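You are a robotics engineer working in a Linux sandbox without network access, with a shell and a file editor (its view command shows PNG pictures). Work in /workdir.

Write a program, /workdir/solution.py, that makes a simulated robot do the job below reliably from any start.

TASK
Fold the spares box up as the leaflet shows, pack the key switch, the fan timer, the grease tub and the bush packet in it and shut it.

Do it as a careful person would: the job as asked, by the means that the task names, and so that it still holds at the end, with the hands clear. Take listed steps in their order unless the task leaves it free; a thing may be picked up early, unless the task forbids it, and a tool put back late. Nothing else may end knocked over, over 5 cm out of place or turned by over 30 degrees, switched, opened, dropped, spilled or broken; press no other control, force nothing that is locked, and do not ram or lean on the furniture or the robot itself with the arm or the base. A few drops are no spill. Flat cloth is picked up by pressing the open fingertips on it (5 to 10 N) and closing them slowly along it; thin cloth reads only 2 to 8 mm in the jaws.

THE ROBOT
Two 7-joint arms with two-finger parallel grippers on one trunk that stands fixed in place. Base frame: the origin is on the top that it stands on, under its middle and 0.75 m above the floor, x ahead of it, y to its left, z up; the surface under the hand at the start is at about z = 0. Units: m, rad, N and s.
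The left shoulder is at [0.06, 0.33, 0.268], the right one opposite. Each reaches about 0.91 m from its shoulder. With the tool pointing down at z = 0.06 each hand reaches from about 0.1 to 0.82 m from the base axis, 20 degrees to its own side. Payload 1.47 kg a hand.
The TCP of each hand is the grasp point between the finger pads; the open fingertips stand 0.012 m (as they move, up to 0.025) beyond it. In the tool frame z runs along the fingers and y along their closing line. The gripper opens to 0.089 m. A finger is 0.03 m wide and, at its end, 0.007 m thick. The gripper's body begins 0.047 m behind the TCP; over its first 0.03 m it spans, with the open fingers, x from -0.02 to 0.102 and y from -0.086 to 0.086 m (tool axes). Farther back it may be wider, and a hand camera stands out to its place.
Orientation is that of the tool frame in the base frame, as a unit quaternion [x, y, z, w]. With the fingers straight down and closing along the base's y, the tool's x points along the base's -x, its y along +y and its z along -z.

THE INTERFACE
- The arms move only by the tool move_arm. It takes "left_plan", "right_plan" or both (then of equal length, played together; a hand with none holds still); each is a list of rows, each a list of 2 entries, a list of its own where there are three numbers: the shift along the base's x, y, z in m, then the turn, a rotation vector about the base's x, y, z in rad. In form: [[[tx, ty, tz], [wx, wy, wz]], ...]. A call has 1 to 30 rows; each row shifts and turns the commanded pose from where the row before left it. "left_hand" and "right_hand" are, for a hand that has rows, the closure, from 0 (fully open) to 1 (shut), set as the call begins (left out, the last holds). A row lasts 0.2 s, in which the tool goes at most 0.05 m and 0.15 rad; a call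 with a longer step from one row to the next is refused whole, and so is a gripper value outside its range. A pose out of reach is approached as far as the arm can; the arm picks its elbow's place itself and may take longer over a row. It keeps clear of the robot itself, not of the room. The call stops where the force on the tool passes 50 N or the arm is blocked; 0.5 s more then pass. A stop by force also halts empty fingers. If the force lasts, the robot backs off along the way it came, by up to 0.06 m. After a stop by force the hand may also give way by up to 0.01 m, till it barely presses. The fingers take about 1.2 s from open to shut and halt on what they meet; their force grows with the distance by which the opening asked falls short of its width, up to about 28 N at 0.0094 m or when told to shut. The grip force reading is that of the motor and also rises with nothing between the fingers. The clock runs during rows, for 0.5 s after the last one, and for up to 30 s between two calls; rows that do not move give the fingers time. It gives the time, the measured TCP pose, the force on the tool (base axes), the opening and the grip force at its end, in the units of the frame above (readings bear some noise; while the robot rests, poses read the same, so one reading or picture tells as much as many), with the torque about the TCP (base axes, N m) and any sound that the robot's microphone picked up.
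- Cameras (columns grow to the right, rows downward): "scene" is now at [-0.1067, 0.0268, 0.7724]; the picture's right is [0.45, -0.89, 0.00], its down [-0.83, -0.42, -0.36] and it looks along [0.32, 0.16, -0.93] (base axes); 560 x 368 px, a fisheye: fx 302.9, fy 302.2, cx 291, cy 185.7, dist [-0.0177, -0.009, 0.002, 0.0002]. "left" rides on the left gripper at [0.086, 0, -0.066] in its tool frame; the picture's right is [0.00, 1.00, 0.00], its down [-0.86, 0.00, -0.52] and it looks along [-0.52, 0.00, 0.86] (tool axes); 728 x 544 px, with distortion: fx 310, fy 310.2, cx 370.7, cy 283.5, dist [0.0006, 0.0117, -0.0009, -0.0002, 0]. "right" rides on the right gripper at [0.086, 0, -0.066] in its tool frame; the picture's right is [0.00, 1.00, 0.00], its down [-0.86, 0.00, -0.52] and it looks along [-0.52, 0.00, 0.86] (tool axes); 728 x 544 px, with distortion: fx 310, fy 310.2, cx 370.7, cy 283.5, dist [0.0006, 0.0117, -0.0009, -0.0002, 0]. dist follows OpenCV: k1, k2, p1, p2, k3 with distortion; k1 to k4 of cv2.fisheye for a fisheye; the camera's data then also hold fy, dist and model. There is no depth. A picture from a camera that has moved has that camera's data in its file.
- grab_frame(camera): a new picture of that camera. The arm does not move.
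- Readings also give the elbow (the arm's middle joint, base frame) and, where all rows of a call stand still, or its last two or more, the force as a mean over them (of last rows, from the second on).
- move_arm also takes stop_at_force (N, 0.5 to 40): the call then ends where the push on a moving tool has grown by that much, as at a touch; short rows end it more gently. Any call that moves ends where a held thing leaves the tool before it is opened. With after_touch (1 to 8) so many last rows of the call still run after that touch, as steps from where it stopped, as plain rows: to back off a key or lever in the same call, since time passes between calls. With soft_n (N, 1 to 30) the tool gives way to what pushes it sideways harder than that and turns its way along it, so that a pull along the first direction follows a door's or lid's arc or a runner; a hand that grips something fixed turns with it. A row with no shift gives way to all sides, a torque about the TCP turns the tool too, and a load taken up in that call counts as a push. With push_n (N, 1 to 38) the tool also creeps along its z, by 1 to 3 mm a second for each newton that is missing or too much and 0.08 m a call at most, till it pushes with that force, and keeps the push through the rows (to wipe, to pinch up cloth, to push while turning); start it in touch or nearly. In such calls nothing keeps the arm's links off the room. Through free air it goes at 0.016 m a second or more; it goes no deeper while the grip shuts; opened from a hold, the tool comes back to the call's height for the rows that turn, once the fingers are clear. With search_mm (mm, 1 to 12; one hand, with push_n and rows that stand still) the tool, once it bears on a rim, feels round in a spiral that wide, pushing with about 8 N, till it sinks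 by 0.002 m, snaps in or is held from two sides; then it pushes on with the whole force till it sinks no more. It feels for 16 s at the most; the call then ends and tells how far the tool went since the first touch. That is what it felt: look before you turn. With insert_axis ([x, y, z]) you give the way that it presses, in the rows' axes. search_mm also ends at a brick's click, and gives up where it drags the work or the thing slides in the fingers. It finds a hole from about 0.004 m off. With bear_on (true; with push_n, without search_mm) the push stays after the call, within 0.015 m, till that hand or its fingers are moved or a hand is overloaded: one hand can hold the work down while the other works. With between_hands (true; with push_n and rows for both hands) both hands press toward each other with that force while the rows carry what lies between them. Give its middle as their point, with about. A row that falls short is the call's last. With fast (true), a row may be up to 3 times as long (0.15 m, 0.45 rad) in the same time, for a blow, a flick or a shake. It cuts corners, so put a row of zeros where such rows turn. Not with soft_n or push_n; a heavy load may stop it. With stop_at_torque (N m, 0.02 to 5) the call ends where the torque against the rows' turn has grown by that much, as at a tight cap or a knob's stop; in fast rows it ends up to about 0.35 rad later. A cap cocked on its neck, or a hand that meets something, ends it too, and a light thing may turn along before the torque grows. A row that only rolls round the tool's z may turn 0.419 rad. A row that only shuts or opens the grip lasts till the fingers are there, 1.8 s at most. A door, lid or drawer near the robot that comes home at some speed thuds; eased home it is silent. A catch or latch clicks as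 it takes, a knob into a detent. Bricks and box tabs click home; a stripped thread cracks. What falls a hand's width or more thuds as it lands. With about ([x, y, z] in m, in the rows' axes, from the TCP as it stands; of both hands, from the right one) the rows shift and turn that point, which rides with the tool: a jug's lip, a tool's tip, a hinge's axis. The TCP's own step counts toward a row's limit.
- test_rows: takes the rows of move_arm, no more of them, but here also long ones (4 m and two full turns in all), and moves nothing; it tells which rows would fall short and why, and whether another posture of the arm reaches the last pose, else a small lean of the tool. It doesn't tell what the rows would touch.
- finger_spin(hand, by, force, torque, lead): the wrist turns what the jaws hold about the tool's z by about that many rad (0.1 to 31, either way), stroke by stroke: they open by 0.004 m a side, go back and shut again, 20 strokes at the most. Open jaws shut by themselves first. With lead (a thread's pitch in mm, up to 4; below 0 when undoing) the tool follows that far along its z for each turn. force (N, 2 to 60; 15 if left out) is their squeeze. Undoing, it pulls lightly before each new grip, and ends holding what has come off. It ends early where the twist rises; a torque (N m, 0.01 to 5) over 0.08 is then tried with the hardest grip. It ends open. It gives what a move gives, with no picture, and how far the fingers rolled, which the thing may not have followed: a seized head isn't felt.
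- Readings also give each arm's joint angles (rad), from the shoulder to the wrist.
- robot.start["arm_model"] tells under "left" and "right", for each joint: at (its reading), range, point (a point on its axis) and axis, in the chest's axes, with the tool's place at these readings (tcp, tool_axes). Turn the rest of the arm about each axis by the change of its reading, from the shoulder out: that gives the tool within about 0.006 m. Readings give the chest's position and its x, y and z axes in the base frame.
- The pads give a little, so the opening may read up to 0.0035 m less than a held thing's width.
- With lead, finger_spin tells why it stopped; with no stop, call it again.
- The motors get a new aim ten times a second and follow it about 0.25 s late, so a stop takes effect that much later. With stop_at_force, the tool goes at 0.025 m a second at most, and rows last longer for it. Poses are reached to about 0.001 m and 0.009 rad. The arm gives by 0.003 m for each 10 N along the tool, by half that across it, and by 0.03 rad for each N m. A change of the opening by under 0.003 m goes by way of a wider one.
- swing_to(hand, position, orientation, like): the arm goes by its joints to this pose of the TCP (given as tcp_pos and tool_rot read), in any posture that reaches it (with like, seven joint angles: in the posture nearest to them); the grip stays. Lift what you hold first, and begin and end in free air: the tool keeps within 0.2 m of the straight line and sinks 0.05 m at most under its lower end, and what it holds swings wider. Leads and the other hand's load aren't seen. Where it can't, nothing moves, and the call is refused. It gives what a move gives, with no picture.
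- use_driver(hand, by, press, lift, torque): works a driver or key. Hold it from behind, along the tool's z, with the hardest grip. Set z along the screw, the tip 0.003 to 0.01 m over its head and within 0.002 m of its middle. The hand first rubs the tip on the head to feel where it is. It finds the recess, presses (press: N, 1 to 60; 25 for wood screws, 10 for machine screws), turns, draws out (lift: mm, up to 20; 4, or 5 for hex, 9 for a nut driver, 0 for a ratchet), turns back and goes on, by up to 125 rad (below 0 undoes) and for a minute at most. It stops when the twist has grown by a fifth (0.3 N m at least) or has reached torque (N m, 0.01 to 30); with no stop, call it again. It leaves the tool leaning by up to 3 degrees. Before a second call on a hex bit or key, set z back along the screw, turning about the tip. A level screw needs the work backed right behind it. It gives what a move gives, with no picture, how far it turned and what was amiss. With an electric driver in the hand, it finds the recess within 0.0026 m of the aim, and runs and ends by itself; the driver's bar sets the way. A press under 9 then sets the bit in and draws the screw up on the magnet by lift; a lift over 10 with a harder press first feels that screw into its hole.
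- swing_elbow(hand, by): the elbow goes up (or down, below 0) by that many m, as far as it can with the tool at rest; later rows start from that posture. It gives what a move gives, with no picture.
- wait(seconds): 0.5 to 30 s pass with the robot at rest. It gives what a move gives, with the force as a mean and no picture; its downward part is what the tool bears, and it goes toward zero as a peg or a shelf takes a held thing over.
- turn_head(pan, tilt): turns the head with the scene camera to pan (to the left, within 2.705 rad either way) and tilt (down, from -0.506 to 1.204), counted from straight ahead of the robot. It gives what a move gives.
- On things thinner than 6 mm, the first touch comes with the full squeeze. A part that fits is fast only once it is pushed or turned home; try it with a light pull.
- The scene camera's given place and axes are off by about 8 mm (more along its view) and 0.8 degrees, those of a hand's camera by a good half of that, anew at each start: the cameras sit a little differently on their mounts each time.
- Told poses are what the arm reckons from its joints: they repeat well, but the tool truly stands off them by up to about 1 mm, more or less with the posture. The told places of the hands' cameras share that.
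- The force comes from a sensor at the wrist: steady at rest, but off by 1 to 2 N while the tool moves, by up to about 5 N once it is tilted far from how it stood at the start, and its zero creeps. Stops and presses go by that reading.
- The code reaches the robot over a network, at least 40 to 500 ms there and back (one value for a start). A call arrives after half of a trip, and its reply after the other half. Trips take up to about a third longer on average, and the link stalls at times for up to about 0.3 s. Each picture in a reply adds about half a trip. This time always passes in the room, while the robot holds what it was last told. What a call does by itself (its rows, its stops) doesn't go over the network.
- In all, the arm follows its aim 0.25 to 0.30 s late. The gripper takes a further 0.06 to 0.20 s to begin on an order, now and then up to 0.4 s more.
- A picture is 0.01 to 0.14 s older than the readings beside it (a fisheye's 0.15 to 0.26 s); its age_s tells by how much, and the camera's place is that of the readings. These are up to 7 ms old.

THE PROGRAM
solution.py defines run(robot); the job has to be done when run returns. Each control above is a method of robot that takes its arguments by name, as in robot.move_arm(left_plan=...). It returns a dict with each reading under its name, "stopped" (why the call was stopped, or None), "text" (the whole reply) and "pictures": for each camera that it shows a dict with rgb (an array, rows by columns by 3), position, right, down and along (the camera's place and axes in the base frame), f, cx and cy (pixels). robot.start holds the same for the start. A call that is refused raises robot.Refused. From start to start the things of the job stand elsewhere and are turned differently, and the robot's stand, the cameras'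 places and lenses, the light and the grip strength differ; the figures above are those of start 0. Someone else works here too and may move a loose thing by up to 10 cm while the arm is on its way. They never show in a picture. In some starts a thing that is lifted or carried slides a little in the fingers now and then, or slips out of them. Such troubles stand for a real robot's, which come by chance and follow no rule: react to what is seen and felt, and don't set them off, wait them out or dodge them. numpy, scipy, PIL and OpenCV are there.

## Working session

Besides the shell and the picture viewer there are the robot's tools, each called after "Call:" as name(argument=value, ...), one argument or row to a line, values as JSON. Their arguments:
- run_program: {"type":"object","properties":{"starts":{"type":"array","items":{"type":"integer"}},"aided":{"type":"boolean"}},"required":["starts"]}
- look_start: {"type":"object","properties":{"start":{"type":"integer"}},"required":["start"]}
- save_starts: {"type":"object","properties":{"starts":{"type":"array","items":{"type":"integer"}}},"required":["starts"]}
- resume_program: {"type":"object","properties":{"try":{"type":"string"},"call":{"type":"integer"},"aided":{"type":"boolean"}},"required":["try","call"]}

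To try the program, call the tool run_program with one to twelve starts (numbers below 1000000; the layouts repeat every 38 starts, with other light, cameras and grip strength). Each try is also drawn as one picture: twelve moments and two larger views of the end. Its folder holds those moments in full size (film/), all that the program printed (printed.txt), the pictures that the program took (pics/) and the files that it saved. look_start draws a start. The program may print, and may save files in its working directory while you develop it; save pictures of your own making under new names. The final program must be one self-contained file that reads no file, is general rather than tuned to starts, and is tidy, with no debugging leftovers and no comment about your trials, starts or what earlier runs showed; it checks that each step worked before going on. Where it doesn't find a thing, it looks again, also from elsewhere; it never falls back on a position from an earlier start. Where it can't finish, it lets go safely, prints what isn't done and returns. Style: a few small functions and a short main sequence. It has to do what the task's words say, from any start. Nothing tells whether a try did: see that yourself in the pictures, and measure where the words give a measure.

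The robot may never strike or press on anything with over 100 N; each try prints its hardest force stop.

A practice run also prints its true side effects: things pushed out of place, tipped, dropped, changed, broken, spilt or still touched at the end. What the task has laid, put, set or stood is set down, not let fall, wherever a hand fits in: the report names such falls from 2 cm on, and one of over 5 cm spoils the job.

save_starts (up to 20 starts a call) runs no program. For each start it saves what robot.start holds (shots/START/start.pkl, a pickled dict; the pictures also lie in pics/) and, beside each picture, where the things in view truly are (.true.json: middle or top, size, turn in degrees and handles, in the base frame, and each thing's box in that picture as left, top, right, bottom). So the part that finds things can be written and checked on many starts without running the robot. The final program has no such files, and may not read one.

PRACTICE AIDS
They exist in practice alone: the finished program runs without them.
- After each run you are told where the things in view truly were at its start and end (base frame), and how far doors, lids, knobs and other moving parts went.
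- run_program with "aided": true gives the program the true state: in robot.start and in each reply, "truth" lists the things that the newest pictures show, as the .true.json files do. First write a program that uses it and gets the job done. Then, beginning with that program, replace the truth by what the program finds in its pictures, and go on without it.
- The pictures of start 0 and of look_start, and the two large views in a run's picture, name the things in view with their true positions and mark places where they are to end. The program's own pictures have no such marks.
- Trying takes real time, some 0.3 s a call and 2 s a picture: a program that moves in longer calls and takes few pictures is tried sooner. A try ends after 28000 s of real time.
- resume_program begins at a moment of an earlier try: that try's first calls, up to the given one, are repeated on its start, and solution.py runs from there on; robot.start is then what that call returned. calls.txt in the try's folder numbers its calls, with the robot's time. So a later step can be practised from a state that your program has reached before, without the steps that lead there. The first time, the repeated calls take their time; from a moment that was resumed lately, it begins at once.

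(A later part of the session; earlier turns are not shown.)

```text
truly, at the start (base frame, m): spares box middle [0.197, -0.093, 0.002], turned -55.0 degrees; key switch middle [0.314, 0.282, 0.022], turned 70.0 degrees; spares box inside top [0.198, -0.092, 0.003], turned -55.0 degrees; fan timer middle [0.224, 0.299, 0.024], turned 70.0 degrees; grease tub middle [0.252, 0.39, 0.022], turned 70.0 degrees; bush packet middle [0.343, 0.375, 0.019], turned 160.0 degrees; box leaflet middle [0.597, 0.117, 0.133], turned -92.0 degrees; spares box lid flap middle [0.417, 0.059, 0.002], turned to 0.0 degrees (shut 90.0, open 0.0); spares box right lid wing middle [0.406, -0.069, 0.002], turned to 0.0 degrees (shut 90.0, open 0.0); spares tray middle [0.279, 0.332, 0.007], turned 70.0 degrees; spares box lid middle [0.348, 0.011, 0.002], turned to 0.0 degrees (shut 90.0, open 0.0); spares box right back ear middle [0.336, -0.13, 0.002], turned to 0.0 degrees (shut 90.0, open 0.0); fan head tray middle [0.56, 0.08, 0.645], turned -90.0 degrees; spares box left lid wing middle [0.294, 0.094, 0.002], turned to 0.0 degrees (shut 90.0, open 0.0); spares box back wall middle [0.274, -0.04, 0.002], turned to -0.0 degrees (shut 90.0, open 0.0); spinner nut middle [0.522, -0.075, 0.649], turned -90.0 degrees
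truly, at the end (base frame, m): spares box inside top [0.357, 0.06, 0.003], turned -180.0 degrees; spares box wall top middle [0.357, 0.13, 0.047], turned to 86.5 degrees (shut 90.0, open 0.0); spares box lid middle [0.357, 0.055, 0.044], turned to 94.9 degrees (shut 90.0, open 0.0); spares box inner wall middle [0.357, 0.126, 0.025], turned to 92.6 degrees (shut 90.0, open 0.0); spares box front wall middle [0.357, 0.133, 0.024], turned to 89.4 degrees (shut 90.0, open 0.0); spares box lid flap middle [0.357, 0.122, 0.023], turned to 84.8 degrees (shut 90.0, open 0.0); spares box back wall middle [0.357, -0.011, 0.024], turned to 87.5 degrees (shut 90.0, open 0.0); spares box right lid wing middle [0.275, 0.056, 0.027], turned to 89.8 degrees (shut 90.0, open 0.0); spares box left lid wing middle [0.44, 0.057, 0.027], turned to 87.6 degrees (shut 90.0, open 0.0); spares box right side middle [0.27, 0.061, 0.024], turned to 89.6 degrees (shut 90.0, open 0.0); spares box left side middle [0.444, 0.062, 0.024], turned to 89.6 degrees (shut 90.0, open 0.0); box leaflet middle [0.611, 0.117, 0.133], turned -88.0 degrees; spares tray middle [0.279, 0.332, 0.007], turned 70.0 degrees; rim cap middle [0.442, -0.13, 0.645], turned -90.0 degrees; rim cap middle [0.442, -0.175, 0.645], turned -90.0 degrees; fan vane middle [0.442, -0.06, 0.655], turned 0.0 degrees
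truly, parts that move: spares box lid flap turns from 90 (shut) to 0 (open) degrees: 0 at the start, 0 to 135.2 on the way, 84.8 at the end; spares box right lid wing turns from 90 (shut) to 0 (open) degrees: 0 at the start, 0 to 152.5 on the way, 89.8 at the end; spares box lid turns from 90 (shut) to 0 (open) degrees: 0 at the start, -0.1 to 94.9 on the way, 94.9 at the end; spares box right back ear turns from 90 (shut) to 0 (open) degrees: 0 at the start, -26.1 to 158.3 on the way, 89.4 at the end; spares box left lid wing turns from 90 (shut) to 0 (open) degrees: 0 at the start, 0 to 148.1 on the way, 87.6 at the end; spares box back wall turns from 90 (shut) to 0 (open) degrees: -0 at the start, -0.2 to 90.7 on the way, 87.5 at the end; spares box left back ear turns from 90 (shut) to 0 (open) degrees: 0 at the start, -31.6 to 166.1 on the way, 89.4 at the end; spares box left side turns from 90 (shut) to 0 (open) degrees: 0 at the start, -0.1 to 147.7 on the way, 89.6 at the end

start 1760: the program ran to its end; ended at 1107 s after 557 calls; force stops 0; side effects: none; picture: runs/062_start1760/film.png
truly, at the start (base frame, m): spares box middle [0.139, -0.176, 0.002], turned -164.0 degrees; key switch middle [0.32, 0.216, 0.022], turned 151.0 degrees; spares box inside top [0.139, -0.178, 0.003], turned -164.0 degrees; fan timer middle [0.289, 0.13, 0.024], turned 151.0 degrees; grease tub middle [0.204, 0.172, 0.022], turned 151.0 degrees; bush packet middle [0.233, 0.259, 0.019], turned -119.0 degrees; box leaflet middle [0.604, -0.103, 0.133], turned -91.0 degrees; rim cap middle [0.442, 0.28, 0.645], turned -90.0 degrees; rim cap middle [0.442, 0.235, 0.645], turned -90.0 degrees; rim cap middle [0.442, 0.19, 0.645], turned -90.0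 degrees; spares box left side middle [0.244, -0.146, 0.002], turned to 0.0 degrees (shut 90.0, open 0.0); spares box left back ear middle [0.269, -0.236, 0.002], turned to 0.0 degrees (shut 90.0, open 0.0); fan vane middle [0.442, -0.09, 0.655], turned 0.0 degrees; spares box left front ear middle [0.217, -0.053, 0.002], turned to -0.0 degrees (shut 90.0, open 0.0); fan vane middle [0.442, -0.16, 0.655], turned 0.0 degrees; spares tray middle [0.265, 0.19, 0.007], turned 151.0 degrees
truly, at the end (base frame, m): spares box middle [0.356, -0.036, 0.002], turned 179.0 degrees; spares box inside top [0.356, -0.038, 0.003], turned 179.0 degrees; spares box wall top middle [0.357, 0.033, 0.047], turned to 83.8 degrees (shut 90.0, open 0.0); spares box lid middle [0.356, -0.043, 0.045], turned to 94.4 degrees (shut 90.0, open 0.0); spares box inner wall middle [0.357, 0.029, 0.025], turned to 95.2 degrees (shut 90.0, open 0.0); spares box lid flap middle [0.357, 0.024, 0.024], turned to 85.3 degrees (shut 90.0, open 0.0); spares box front wall middle [0.357, 0.036, 0.024], turned to 89.4 degrees (shut 90.0, open 0.0); spares box back wall middle [0.354, -0.109, 0.024], turned to 87.3 degrees (shut 90.0, open 0.0); spares box right lid wing middle [0.274, -0.039, 0.027], turned to 90.1 degrees (shut 90.0, open 0.0); spares box left lid wing middle [0.438, -0.042, 0.027], turned to 87.7 degrees (shut 90.0, open 0.0); spares box right side middle [0.269, -0.034, 0.024], turned to 89.7 degrees (shut 90.0, open 0.0); spares box left side middle [0.442, -0.038, 0.024], turned to 89.9 degrees (shut 90.0, open 0.0); box leaflet middle [0.604, -0.103, 0.133], turned -91.0 degrees; spares tray middle [0.265, 0.19, 0.007], turned 151.0 degrees; rim cap middle [0.442, -0.23, 0.645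], turned -90.0 degrees; rim cap middle [0.442, -0.275, 0.645], turned -90.0 degrees
truly, parts that move: spares box left side turns from 90 (shut) to 0 (open) degrees: 0 at the start, 0 to 146.6 on the way, 89.9 at the end; spares box left back ear turns from 90 (shut) to 0 (open) degrees: 0 at the start, -27.9 to 170.4 on the way, 89.8 at the end; spares box left front ear turns from 90 (shut) to 0 (open) degrees: -0 at the start, -27.9 to 168.3 on the way, 89.6 at the end; spares box front wall turns from 90 (shut) to 0 (open) degrees: -0 at the start, -0 to 91.5 on the way, 89.4 at the end; spares box wall top turns from 90 (shut) to 0 (open) degrees: -0 at the start, -0.2 to 97.3 on the way, 83.8 at the end; spares box back wall turns from 90 (shut) to 0 (open) degrees: -0 at the start, -0.2 to 90.8 on the way, 87.3 at the end; spares box left lid wing turns from 90 (shut) to 0 (open) degrees: 0 at the start, 0 to 149 on the way, 87.7 at the end; spares box inner wall turns from 90 (shut) to 0 (open) degrees: 0 at the start, 0 to 108.7 on the way, 95.2 at the end

start 1802: the program ran to its end; ended at 1036 s after 529 calls; force stops 0; side effects: none; picture: runs/062_start1802/film.png
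truly, at the start (base frame, m): spares box middle [0.215, -0.279, 0.002], turned -83.0 degrees; key switch middle [0.322, 0.198, 0.022], turned 157.0 degrees; spares box inside top [0.217, -0.279, 0.003], turned -83.0 degrees; fan timer middle [0.301, 0.109, 0.024], turned 157.0 degrees; grease tub middle [0.211, 0.141, 0.022], turned 157.0 degrees; bush packet middle [0.23, 0.231, 0.019], turned -113.0 degrees; spares tray middle [0.27, 0.165, 0.007], turned 157.0 degrees; fan vane middle [0.442, -0.19, 0.655], turned 0.0 degrees; fan vane middle [0.442, -0.26, 0.655], turned 0.0 degrees; fan vane middle [0.442, -0.12, 0.655], turned 0.0 degrees; rim cap middle [0.442, -0.33, 0.645], turned -90.0 degrees; spares box left back ear middle [0.295, -0.159, 0.002], turned to 0.0 degrees (shut 90.0, open 0.0); spares box left lid wing middle [0.388, -0.158, 0.002], turned to 0.0 degrees (shut 90.0, open 0.0); spares box back wall middle [0.309, -0.267, 0.002], turned to -0.0 degrees (shut 90.0, open 0.0); spares box lid middle [0.397, -0.256, 0.002], turned to 0.0 degrees (shut 90.0, open 0.0); fan vane middle [0.442, -0.05, 0.655], turned 0.0 degrees
truly, at the end (base frame, m): spares box inside top [0.359, -0.061, 0.003], turned 179.0 degrees; spares box wall top middle [0.36, 0.009, 0.047], turned to 85.1 degrees (shut 90.0, open 0.0); spares box lid middle [0.359, -0.066, 0.043], turned to 95.3 degrees (shut 90.0, open 0.0); spares box inner wall middle [0.36, 0.006, 0.025], turned to 94.0 degrees (shut 90.0, open 0.0); spares box front wall middle [0.36, 0.013, 0.024], turned to 89.4 degrees (shut 90.0, open 0.0); spares box lid flap middle [0.36, 0.001, 0.022], turned to 84.3 degrees (shut 90.0, open 0.0); spares box back wall middle [0.358, -0.132, 0.024],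 turned to 87.5 degrees (shut 90.0, open 0.0); spares box right lid wing middle [0.276, -0.063, 0.026], turned to 87.6 degrees (shut 90.0, open 0.0); spares box left lid wing middle [0.442, -0.066, 0.026], turned to 87.6 degrees (shut 90.0, open 0.0); spares box right side middle [0.273, -0.058, 0.024], turned to 89.7 degrees (shut 90.0, open 0.0); spares box left side middle [0.446, -0.061, 0.024], turned to 89.8 degrees (shut 90.0, open 0.0); box leaflet middle [0.614, -0.193, 0.133], turned -86.0 degrees; spares tray middle [0.27, 0.165, 0.007], turned 157.0 degrees; fan vane middle [0.442, 0.02, 0.655], turned 0.0 degrees; rim cap middle [0.442, 0.09, 0.645], turned -90.0 degrees; fan vane middle [0.442, -0.19, 0.655], turned 0.0 degrees
truly, parts that move: spares box left back ear turns from 90 (shut) to 0 (open) degrees: 0 at the start, -27.1 to 168.4 on the way, 90 at the end; spares box left lid wing turns from 90 (shut) to 0 (open) degrees: 0 at the start, 0 to 147.9 on the way, 87.6 at the end; spares box back wall turns from 90 (shut) to 0 (open) degrees: -0 at the start, -0.2 to 90.7 on the way, 87.5 at the end; spares box lid turns from 90 (shut) to 0 (open) degrees: 0 at the start, -0.1 to 95.3 on the way, 95.3 at the end; spares box left side turns from 90 (shut) to 0 (open) degrees: 0 at the start, 0 to 146 on the way, 89.8 at the end; spares box lid flap turns from 90 (shut) to 0 (open) degrees: 0 at the start, 0 to 136.3 on the way, 84.3 at the end; spares box right back ear turns from 90 (shut) to 0 (open) degrees: 0 at the start, -24.9 to 159.5 on the way, 90.1 at the end; spares box right lid wing turns from 90 (shut) to 0 (open) degrees: 0 at the start, -0.1 to 149.7 on the way, 87.6 at the end

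start 1843: the program ran to its end; ended at 1024 s after 561 calls; force stops 1, the hardest at 50 N; side effects: none; picture: runs/062_start1843/film.png
truly, at the start (base frame, m): spares box middle [0.254, -0.165, 0.002], turned 103.0 degrees; key switch middle [0.203, 0.142, 0.022], turned -19.0 degrees; spares box inside top [0.252, -0.165, 0.003], turned 103.0 degrees; fan timer middle [0.219, 0.232, 0.024], turned -19.0 degrees; grease tub middle [0.31, 0.205, 0.022], turned -19.0 degrees; bush packet middle [0.297, 0.115, 0.019], turned 71.0 degrees; box leaflet middle [0.592, -0.134, 0.133], turned -79.0 degrees; spares box inner wall middle [0.396, -0.132, 0.002], turned to 0.0 degrees (shut 90.0, open 0.0); spares box wall top middle [0.371, -0.137, 0.002], turned to -0.0 degrees (shut 90.0, open 0.0); spares box front wall middle [0.346, -0.143, 0.002], turned to -0.0 degrees (shut 90.0, open 0.0); spares box left front ear middle [0.373, -0.249, 0.002], turned to -0.0 degrees (shut 90.0, open 0.0); spares box right front ear middle [0.323, -0.037, 0.002], turned to -0.0 degrees (shut 90.0, open 0.0); spares box left side middle [0.279, -0.271, 0.002], turned to 0.0 degrees (shut 90.0, open 0.0); spares box right side middle [0.229, -0.058, 0.002], turned to 0.0 degrees (shut 90.0, open 0.0); rim cap middle [0.442, 0.235, 0.645], turned -90.0 degrees; rim cap middle [0.442, 0.28, 0.645], turned -90.0 degrees
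truly, at the end (base frame, m): spares box inside top [0.349, -0.025, 0.003], turned -179.0 degrees; spares box wall top middle [0.348, 0.045, 0.047], turned to 84.9 degrees (shut 90.0, open 0.0); spares box lid middle [0.349, -0.031, 0.043], turned to 95.4 degrees (shut 90.0, open 0.0); spares box inner wall middle [0.348, 0.041, 0.025], turned to 94.2 degrees (shut 90.0, open 0.0); spares box front wall middle [0.348, 0.048, 0.024], turned to 89.4 degrees (shut 90.0, open 0.0); spares box lid flap middle [0.348, 0.036, 0.022], turned to 84.2 degrees (shut 90.0, open 0.0); spares box back wall middle [0.35, -0.096, 0.024], turned to 87.4 degrees (shut 90.0, open 0.0); spares box right lid wing middle [0.266, -0.03, 0.026], turned to 87.6 degrees (shut 90.0, open 0.0); spares box left lid wing middle [0.432, -0.027, 0.026], turned to 87.6 degrees (shut 90.0, open 0.0); spares box right side middle [0.262, -0.025, 0.024], turned to 89.7 degrees (shut 90.0, open 0.0); spares box left side middle [0.435, -0.022, 0.024], turned to 89.7 degrees (shut 90.0, open 0.0); box leaflet middle [0.592, -0.134, 0.133], turned -79.0 degrees; spares tray middle [0.253, 0.179, 0.007], turned -19.0 degrees; rim cap middle [0.442, -0.23, 0.645], turned -90.0 degrees; fan vane middle [0.442, 0.05, 0.655], turned 0.0 degrees; fan vane middle [0.442, -0.16, 0.655], turned 0.0 degrees
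truly, parts that move: spares box inner wall turns from 90 (shut) to 0 (open) degrees: 0 at the start, 0 to 109.4 on the way, 94.2 at the end; spares box wall top turns from 90 (shut) to 0 (open) degrees: -0 at the start, -0.1 to 97.2 on the way, 84.9 at the end; spares box front wall turns from 90 (shut) to 0 (open) degrees: -0 at the start, -0 to 92 on the way, 89.4 at the end; spares box left front ear turns from 90 (shut) to 0 (open) degrees: -0 at the start, -28.1 to 170.3 on the way, 89.6 at the end; spares box right front ear turns from 90 (shut) to 0 (open) degrees: -0 at the start, -27.9 to 150.3 on the way, 89.6 at the end; spares box left side turns from 90 (shut) to 0 (open) degrees: 0 at the start, 0 to 146.9 on the way, 89.7 at the end; spares box right side turns from 90 (shut) to 0 (open) degrees: 0 at the start, -0.1 to 146.6 on the way, 89.7 at the end; spares box back wall turns from 90 (shut) to 0 (open) degrees: -0 at the start, -0.2 to 90.7 on the way, 87.4 at the end

start 1884: the program ran to its end; ended at 941 s after 544 calls; force stops 0; side effects: none; picture: runs/062_start1884/film.png
truly, at the start (base frame, m): spares box middle [0.228, -0.14, 0.002], turned 114.0 degrees; key switch middle [0.256, 0.132, 0.022], turned 94.0 degrees; spares box inside top [0.227, -0.14, 0.003], turned 114.0 degrees; fan timer middle [0.168, 0.111, 0.024], turned 94.0 degrees; grease tub middle [0.156, 0.206, 0.022], turned 94.0 degrees; bush packet middle [0.245, 0.229, 0.019], turned -176.0 degrees; box leaflet middle [0.54, -0.076, 0.133], turned -88.0 degrees; spares box inner wall middle [0.361, -0.08, 0.002], turned to 0.0 degrees (shut 90.0, open 0.0); spares box wall top middle [0.338, -0.09, 0.002], turned to -0.0 degrees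 (shut 90.0, open 0.0); spares box front wall middle [0.314, -0.101, 0.002], turned to -0.0 degrees (shut 90.0, open 0.0); spares box right front ear middle [0.271, 0.0, 0.002], turned to -0.0 degrees (shut 90.0, open 0.0); spares box left front ear middle [0.361, -0.199, 0.002], turned to -0.0 degrees (shut 90.0, open 0.0); rim cap middle [0.392, 0.185, 0.645], turned -90.0 degrees; spares tray middle [0.204, 0.164, 0.007], turned 94.0 degrees; rim cap middle [0.392, 0.23, 0.645], turned -90.0 degrees; rim cap middle [0.392, 0.14, 0.645], turned -90.0 degrees
truly, at the end (base frame, m): spares box inside top [0.33, -0.035, 0.003], turned 180.0 degrees; spares box wall top middle [0.331, 0.035, 0.047], turned to 84.7 degrees (shut 90.0, open 0.0); spares box lid middle [0.33, -0.041, 0.043], turned to 95.3 degrees (shut 90.0, open 0.0); spares box inner wall middle [0.331, 0.031, 0.025], turned to 94.3 degrees (shut 90.0, open 0.0); spares box front wall middle [0.331, 0.038, 0.024], turned to 89.4 degrees (shut 90.0, open 0.0); spares box lid flap middle [0.331, 0.027, 0.022], turned to 84.3 degrees (shut 90.0, open 0.0); spares box back wall middle [0.33, -0.106, 0.024], turned to 87.5 degrees (shut 90.0, open 0.0); spares box right lid wing middle [0.248, -0.038, 0.026], turned to 87.6 degrees (shut 90.0, open 0.0); spares box left lid wing middle [0.413, -0.039, 0.026], turned to 87.6 degrees (shut 90.0, open 0.0); spares box right side middle [0.244, -0.033, 0.024], turned to 89.7 degrees (shut 90.0, open 0.0); spares box left side middle [0.417, -0.034, 0.024], turned to 89.7 degrees (shut 90.0, open 0.0); box leaflet middle [0.54, -0.076, 0.133], turned -88.0 degrees; spares tray middle [0.204, 0.164, 0.007], turned 94.0 degrees; fan vane middle [0.392, 0.0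, 0.655], turned 0.0 degrees; fan vane middle [0.392, -0.21, 0.655], turned 0.0 degrees; rim cap middle [0.392, -0.28, 0.645], turned -90.0 degrees
truly, parts that move: spares box inner wall turns from 90 (shut) to 0 (open) degrees: 0 at the start, 0 to 108.8 on the way, 94.3 at the end; spares box wall top turns from 90 (shut) to 0 (open) degrees: -0 at the start, -0.1 to 97.4 on the way, 84.7 at the end; spares box front wall turns from 90 (shut) to 0 (open) degrees: -0 at the start, -0.1 to 92.4 on the way, 89.4 at the end; spares box right front ear turns from 90 (shut) to 0 (open) degrees: -0 at the start, -26.8 to 151.2 on the way, 89.6 at the end; spares box left front ear turns from 90 (shut) to 0 (open) degrees: -0 at the start, -27.9 to 170.8 on the way, 89.6 at the end; spares box right side turns from 90 (shut) to 0 (open) degrees: 0 at the start, 0 to 145.8 on the way, 89.7 at the end; spares box left side turns from 90 (shut) to 0 (open) degrees: 0 at the start, 0 to 146.7 on the way, 89.7 at the end; spares box back wall turns from 90 (shut) to 0 (open) degrees: -0 at the start, -0.2 to 90.7 on the way, 87.5 at the end

start 1924: the program ran to its end; ended at 1015 s after 564 calls; force stops 1, the hardest at 55 N; side effects: none; picture: runs/062_start1924/film.png
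truly, at the start (base frame, m): spares box middle [0.21, -0.165, 0.002], turned 121.0 degrees; key switch middle [0.215, 0.234, 0.022], turned -106.0 degrees; spares box inside top [0.208, -0.166, 0.003], turned 121.0 degrees; fan timer middle [0.306, 0.223, 0.024], turned -106.0 degrees; grease tub middle [0.284, 0.13, 0.022], turned -106.0 degrees; bush packet middle [0.193, 0.139, 0.019], turned -16.0 degrees; spares tray middle [0.253, 0.186, 0.007], turned -106.0 degrees; spares box inner wall middle [0.334, -0.089, 0.002], turned to 0.0 degrees (shut 90.0, open 0.0); spares box wall top middle [0.312, -0.103, 0.002], turned to -0.0 degrees (shut 90.0, open 0.0); spares box front wall middle [0.29, -0.116, 0.002], turned to -0.0 degrees (shut 90.0, open 0.0); box leaflet middle [0.603, -0.173, 0.133], turned -85.0 degrees; spares box left front ear middle [0.349, -0.208, 0.002], turned to -0.0 degrees (shut 90.0, open 0.0); spares box right front ear middle [0.236, -0.022, 0.002], turned to -0.0 degrees (shut 90.0, open 0.0); fan vane middle [0.442, -0.12, 0.655], turned 0.0 degrees; fan vane middle [0.442, -0.05, 0.655], turned 0.0 degrees; fan vane middle [0.442, -0.19, 0.655], turned 0.0 degrees
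truly, at the end (base frame, m): spares box inside top [0.358, -0.019, 0.003], turned 179.0 degrees; spares box wall top middle [0.358, 0.051, 0.047], turned to 84.4 degrees (shut 90.0, open 0.0); spares box lid middle [0.358, -0.024, 0.043], turned to 94.7 degrees (shut 90.0, open 0.0); spares box inner wall middle [0.358, 0.047, 0.025], turned to 94.7 degrees (shut 90.0, open 0.0); spares box front wall middle [0.359, 0.054, 0.024], turned to 89.4 degrees (shut 90.0, open 0.0); spares box lid flap middle [0.358, 0.043, 0.022], turned to 85.0 degrees (shut 90.0, open 0.0); spares box back wall middle [0.357, -0.09, 0.024], turned to 88.0 degrees (shut 90.0, open 0.0); spares box right lid wing middle [0.275, -0.022, 0.026], turned to 87.6 degrees (shut 90.0, open 0.0); spares box left lid wing middle [0.441, -0.023, 0.026], turned to 87.6 degrees (shut 90.0, open 0.0); spares box right side middle [0.271, -0.017, 0.024], turned to 89.7 degrees (shut 90.0, open 0.0); spares box left side middle [0.444, -0.018, 0.024], turned to 89.9 degrees (shut 90.0, open 0.0); box leaflet middle [0.603, -0.173, 0.133], turned -85.0 degrees; spares tray middle [0.253, 0.186, 0.007], turned -106.0 degrees; rim cap middle [0.442, 0.09, 0.645], turned -90.0 degrees; fan vane middle [0.442, 0.02, 0.655], turned 0.0 degrees; fan vane middle [0.442, -0.19, 0.655], turned 0.0 degrees
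truly, parts that move: spares box inner wall turns from 90 (shut) to 0 (open) degrees: 0 at the start, 0 to 108.1 on the way, 94.7 at the end; spares box wall top turns from 90 (shut) to 0 (open) degrees: -0 at the start, -0.1 to 98.3 on the way, 84.4 at the end; spares box front wall turns from 90 (shut) to 0 (open) degrees: -0 at the start, -0 to 91.9 on the way, 89.4 at the end; spares box left front ear turns from 90 (shut) to 0 (open) degrees: -0 at the start, -27.9 to 167.8 on the way, 89.6 at the end; spares box right front ear turns from 90 (shut) to 0 (open) degrees: -0 at the start, -27.9 to 148.9 on the way, 89.6 at the end; spares box left side turns from 90 (shut) to 0 (open) degrees: 0 at the start, 0 to 146.3 on the way, 89.9 at the end; spares box right side turns from 90 (shut) to 0 (open) degrees: 0 at the start, 0 to 146.5 on the way, 89.7 at the end; spares box back wall turns from 90 (shut) to 0 (open) degrees: -0 at the start, -0.2 to 90.8 on the way, 88 at the end
```

```bash
cd /workdir; cat > /tmp/m2.py <<'E'
from PIL import Image, ImageDraw
import glob
ds=sorted(glob.glob('runs/062_start*'))
im=Image.new('RGB',(4*360,3*324))
for i,d in enumerate(ds):
    p=sorted(glob.glob(d+'/pics/*_left.png'))[-2]
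    c=Image.open(p).crop((220,130,520,400)).resize((360,324))
    ImageDraw.Draw(c).text((5,5),d[-4:]+' '+p[-12:-9],fill='red')
    im.paste(c,((i%4)*360,(i//4)*324))
im.save('/tmp/m062.png')
E
python3 /tmp/m2.py; for d in runs/062_start*; do echo $d: $(cat $d/printed.txt); done; head -3 runs/062_start1520/calls.txt; grep -vE "^[0-9]+ [0-9.]+ s [a-z_]+$" runs/062_start*/calls.txt | head -20; for d in runs/062_start*; do echo $d $(ls $d/pics/*.png | sed 's/.*\///; s/.png//; s/_left/L/; s/_right/R/' | tail -48 | tr '\n' ' '); done
```

```text
runs/062_start1043:
runs/062_start1520:
runs/062_start1560:
runs/062_start1602:
runs/062_start1641:
runs/062_start1680:
runs/062_start1719:
runs/062_start1760:
runs/062_start1802:
runs/062_start1843:
runs/062_start1884:
runs/062_start1924:
1 2.7 s move_arm
2 4.0 s turn_head
3 5.7 s swing_to
runs/062_start1043 231L 232R 293L 294R 304L 305R 335L 336R 346L 347R 376L 377R 407L 408R 429L 430R 449L 450R 454L 457L 459L 462L 464L 467L 469L 482L 483R 487L 490L 492L 495L 498L 501L 503L 515L 516R 520L 523L 526L 538L 539R 544L 547L 549L 561L 562R 600L 601R
runs/062_start1520 221L 222R 282L 283R 292L 293R 322L 323R 332L 333R 361L 362R 392L 393R 401L 402R 431L 432R 452L 453R 471L 472R 475L 478L 480L 492L 493R 497L 500L 502L 505L 507L 510L 512L 524L 525R 529L 532L 534L 545L 546R 551L 554L 556L 566L 567R 604L 605R
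runs/062_start1560 175L 176R 188L 189R 200L 201R 212L 213R 274L 275R 285L 286R 316L 317R 327L 328R 356L 357R 385L 386R 414L 415R 435L 436R 454L 455R 459L 462L 464L 475L 476R 480L 484L 486L 497L 498R 502L 505L 507L 519L 520R 524L 527L 529L 540L 541R 578L 579R
runs/062_start1602 214L 215R 226L 227R 239L 240R 301L 302R 311L 312R 341L 342R 350L 351R 380L 381R 409L 410R 430L 431R 449L 450R 453L 457L 459L 462L 464L 467L 469L 480L 481R 484L 488L 490L 501L 502R 505L 508L 510L 521L 522R 525L 528L 530L 543L 544R 582L 583R
runs/062_start1641 215L 216R 227L 228R 239L 240R 300L 301R 311L 312R 340L 341R 350L 351R 379L 380R 409L 410R 430L 431R 449L 450R 454L 457L 459L 471L 472R 476L 479L 481L 484L 486L 489L 491L 503L 504R 508L 511L 513L 525L 526R 530L 533L 535L 546L 547R 585L 586R
runs/062_start1680 242R 302L 303R 313L 314R 342L 343R 353L 354R 382L 383R 412L 413R 433L 434R 452L 453R 456L 459L 461L 464L 468L 470L 480L 481R 484L 487L 489L 493L 495L 498L 500L 510L 511R 514L 517L 519L 531L 532R 535L 538L 540L 543L 545L 556L 557R 594L 595R
runs/062_start1719 257R 316L 317R 326L 327R 355L 356R 365L 366R 394L 395R 424L 425R 443L 444R 463L 464R 482L 483R 488L 491L 493L 496L 498L 501L 503L 514L 515R 520L 523L 525L 528L 531L 533L 544L 545R 550L 553L 555L 566L 567R 571L 574L 576L 588L 589R 626L 627R
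runs/062_start1760 237L 238R 249L 250R 310L 311R 320L 321R 350L 351R 359L 360R 389L 390R 418L 419R 438L 439R 459L 460R 478L 479R 482L 485L 487L 498L 499R 502L 505L 507L 510L 513L 515L 527L 528R 532L 535L 537L 548L 549R 554L 557L 560L 562L 573L 574R 611L 612R
runs/062_start1802 200R 212L 213R 224L 225R 236L 237R 248L 249R 309L 310R 318L 319R 349L 350R 359L 360R 388L 389R 418L 419R 439L 440R 458L 459R 462L 465L 467L 477L 478R 482L 485L 487L 498L 499R 502L 505L 508L 519L 520R 524L 527L 530L 532L 544L 545R 582L 583R
runs/062_start1843 250L 251R 262L 263R 274L 275R 334L 335R 344L 345R 374L 375R 383L 384R 412L 413R 442L 443R 463L 464R 482L 483R 486L 489L 491L 503L 504R 508L 511L 513L 516L 518L 521L 523L 535L 536R 540L 543L 545L 556L 557R 560L 564L 566L 577L 578R 615L 616R
runs/062_start1884 242L 243R 254L 255R 315L 316R 325L 326R 355L 356R 365L 366R 394L 395R 424L 425R 445L 446R 464L 465R 468L 471L 473L 476L 478L 481L 484L 495L 496R 499L 502L 504L 516L 517R 520L 523L 525L 535L 536R 540L 543L 545L 548L 550L 560L 561R 598L 599R
runs/062_start1924 249L 250R 261L 262R 273L 274R 337L 338R 346L 347R 377L 378R 386L 387R 416L 417R 446L 447R 467L 468R 486L 487R 490L 493L 495L 506L 507R 510L 513L 515L 518L 520L 523L 525L 537L 538R 542L 545L 547L 559L 560R 564L 567L 569L 580L 581R 619L 620R
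```

View /tmp/m062.png

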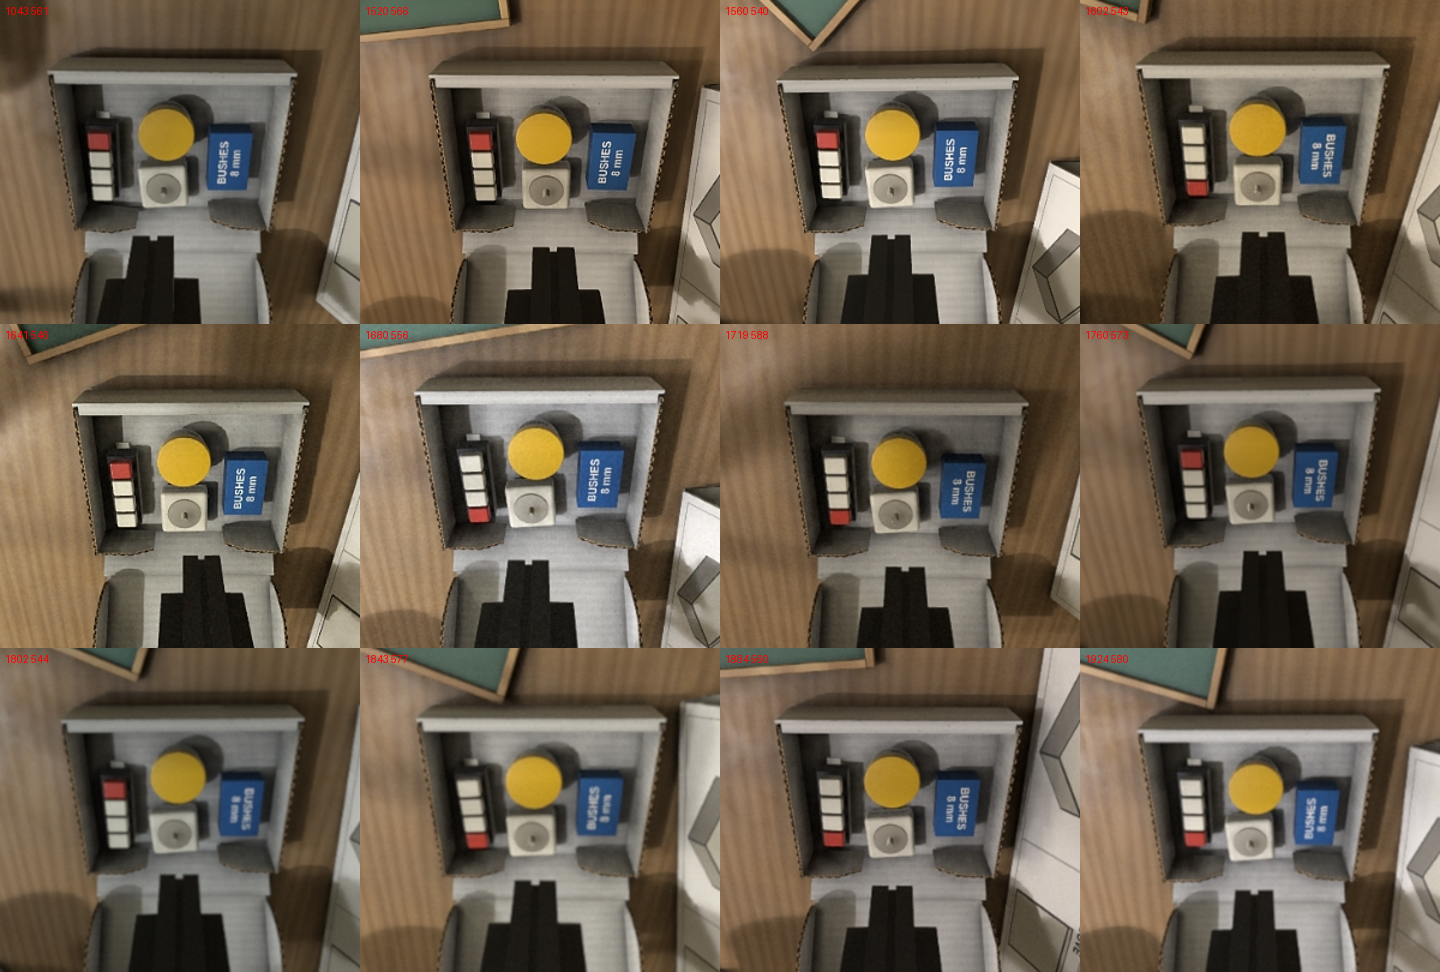

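```bash
cd /workdir; grep -n "def shut_lid" -B32 -A50 src/30_ops.py; grep -n "def play" -A45 src/10_motion.py
```

```text
410-
411-
412-def behind_lid(bench, wall, lid, r, lean, gap=0.0):
413-    """The right hand's pose with the fingertips' front corner on the lid's outer face."""
414-    y, z = on_lid(wall, lid, r, -CARD / 2 - gap) + HALF_FINGER * unit(lean) * [-1, 1]
415-    return bench.pose((-10, y), z, -90, (0, lean))
416-
417-
418-def push_upright(bench):
419-    """Gets the right fingers under the lid and pushes until the back wall stands."""
420-    arms, wall, lid = bench.arms, bench.folds['back wall'], bench.folds['lid']
421-    ready = behind_lid(bench, wall, lid, 131, -40, 12) + [*turned((0, -45), bench.box[2]), 0, 0, 0, 0]
422-    hold_front(bench, np.array([*ready[:2], HIGH, *ready[3:]]))
423-    arms.move(RIGHT, ready)
424-    arms.move(RIGHT, behind_lid(bench, wall, lid, 115, -40, 12), step=10)
425-    log('under', arms.force(RIGHT), arms.pose(RIGHT))
426-    arms.move(RIGHT, *[behind_lid(bench, a, lid, 115, -40, 12) for a in np.arange(wall, 62 - 0.75 * lid, 6)],
427-              behind_lid(bench, 50, 20, 90, -40), behind_lid(bench, 58, 15, 50, -38), step=10)
428-    log('behind', arms.force(RIGHT))
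429-    arms.move(RIGHT, behind_lid(bench, 75, 15, 50, -30), behind_lid(bench, 90, 22, 50, -20), step=8)
430-    log('upright', arms.force(RIGHT)); snap(arms, LEFT)
431-
432-
433-def raise_back(bench, *_):
434-    """Holds the back wall upright till its crease has set."""
435-    arms = bench.arms
436-    push_upright(bench)
437-    arms.move(RIGHT, *[arms.aim[RIGHT]] * 15, behind_lid(bench, 65, 15, 50, -35), behind_lid(bench, 40, 10, 60, -40),
438-              behind_lid(bench, 25, 5, 170, -30), step=12)
439-    arms.lift(RIGHT, HIGH)
440-
441-
442:def shut_lid(bench, *_):
443-    """Lowers the lid with one hand while the other steadies the box and then guides the tuck in."""
444-    arms = bench.arms
445-
446-    def lower(wall, *angles):
447-        arms.move(RIGHT, *[behind_lid(bench, wall, a, 50, -15) for a in angles], step=5)
448-        log('lower', angles[-1], arms.force(RIGHT), arms.force(LEFT)); snap(arms, LEFT)
449-
450-    def guide(y, z):
451-        return bench.pose((30, y + HALF_FINGER), z, 90, (5, 5))
452-
453-    push_upright(bench)
454-    lower(90, 35, 48, 58)
455-    if arms.force(RIGHT)[2] > 10:
456-        raise Unfinished('a wing does not go into the box')
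457-    arms.lift(LEFT, 66)
458-    arms.move(LEFT, guide(82, 54), step=5)
459-    lower(88, 69)
460-    arms.move(LEFT, guide(59.5, 53), step=4)
461-    lower(88, 76, 84)
462-    arms.move(LEFT, guide(110, 80))
463-    lower(86, 90)
464-    seat_lid(bench)
465-
466-
467-def seat_lid(bench):
468-    """Presses the lid home, drawing it back a little so that the back wall doesn't lift it as it settles."""
469-    arms = bench.arms
470-    for pull in (2.5, 1):
471-        arms.touch(RIGHT, behind_lid(bench, 86, 110, 50, -15), force=8)
472-        arms.press(RIGHT, [*turned((0, pull), bench.box[2]), 12], 0.2, 4)
473-        log('pressed', arms.force(RIGHT), arms.pose(RIGHT)[2]); snap(arms, LEFT)
474-        arms.move(RIGHT, *[arms.aim[RIGHT]] * 30)
475-        arms.move(RIGHT, arms.raised(RIGHT, 58), step=1)
476-        log('eased', arms.force(RIGHT), arms.pose(RIGHT)[2]); snap(arms, LEFT)
477-    bench.folds['back wall'] = 87
478-
479-
480-def attempt(bench, action, *details):
481-    """Gives what the action gives; where it is broken off, the hands let go and rise."""
482-    try:
483-        return action(bench, *details)
484-    except (Unfinished, bench.arms.robot.Refused) as trouble:
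485-        log('  > broken off:', trouble)
486-        bench.arms.withdraw()
487-
488-
489-def fold(bench, name, action, rest, least, parts=()):
490-    """Does one fold and measures it; does it again, harder, till its angle (with the parts') is at least so large."""
491-    for effort in range(4):
492-        mark(bench, name)
118:    def play(self, paths, step=44, turn=8, width=None, **options):
119-        """Moves the hands through their poses, in step with each other; tells whether they got to the end."""
120-        line = [np.array([self.aim[hand] for hand in paths])]
121-        for poses in map(np.array, zip(*paths.values())):
122-            count = max(row_count(span, step, turn) for span in poses - line[-1])
123-            line += list(np.linspace(line[-1], poses, count + 1)[1:])
124-        if width is not None:
125-            widths = width if isinstance(width, dict) else dict.fromkeys(paths, width)
126-            options.update({hand + '_hand': float(np.clip(1 - widths[hand] / 89, 0, 1)) for hand in paths})
127-        for first in range(0, len(line) - 1, 30):
128-            plans = {hand + '_plan': rows(np.array(line)[first:first + 31, i]) for i, hand in enumerate(paths)}
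129-            self.reply.update(self.robot.move_arm(**plans, **options))
130-            self.clicks += self.reply.pop('heard', '').count('click')
131-            short = bool(self.reply['stopped']) or 'out of reach' in self.reply['text']
132-            if short:
133-                break
134-        for hand, poses in paths.items():
135-            self.aim[hand] = self.pose(hand) if short or 'push_n' in options else poses[-1]
136-        return not short
137-
138-    def move(self, hand, *poses, **options):
139-        return self.play({hand: poses}, **options)
140-
141-    def insist(self, hand, *poses, **options):
142-        """Moves, and goes again where the call ends early."""
143-        return any(self.move(hand, *poses, **options) for _ in range(3))
144-
145-    def touch(self, hand, pose, force=2.0, step=3):
146-        """Goes toward the pose till the hand meets something; tells whether it did."""
147-        self.move(hand, pose, step=step, stop_at_force=force)
148-        return bool(self.reply['stopped'])
149-
150-    def raised(self, hand, z):
151-        pose = self.aim[hand].copy()
152-        pose[2] = max(pose[2], z)
153-        return pose
154-
155-    def over(self, hand, pose, z):
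156-        """The way to a pose from above, crossing at height z or more; the hand spins where it is highest."""
157-        start, above = self.raised(hand, z), pose.copy()
158-        above[2] = max(pose[2], z)
159-        spun = (start if start[2] >= above[2] else above).copy()
160-        bearing = heading(hand, spun[:2])
161-        spun[3] = np.clip(above[3] if start[2] >= above[2] else start[3], bearing - 165, bearing + 165)
162-        return [start, kept_off(hand, (start + spun) / 2), spun, kept_off(hand, (spun + above) / 2), above, pose]
163-
```

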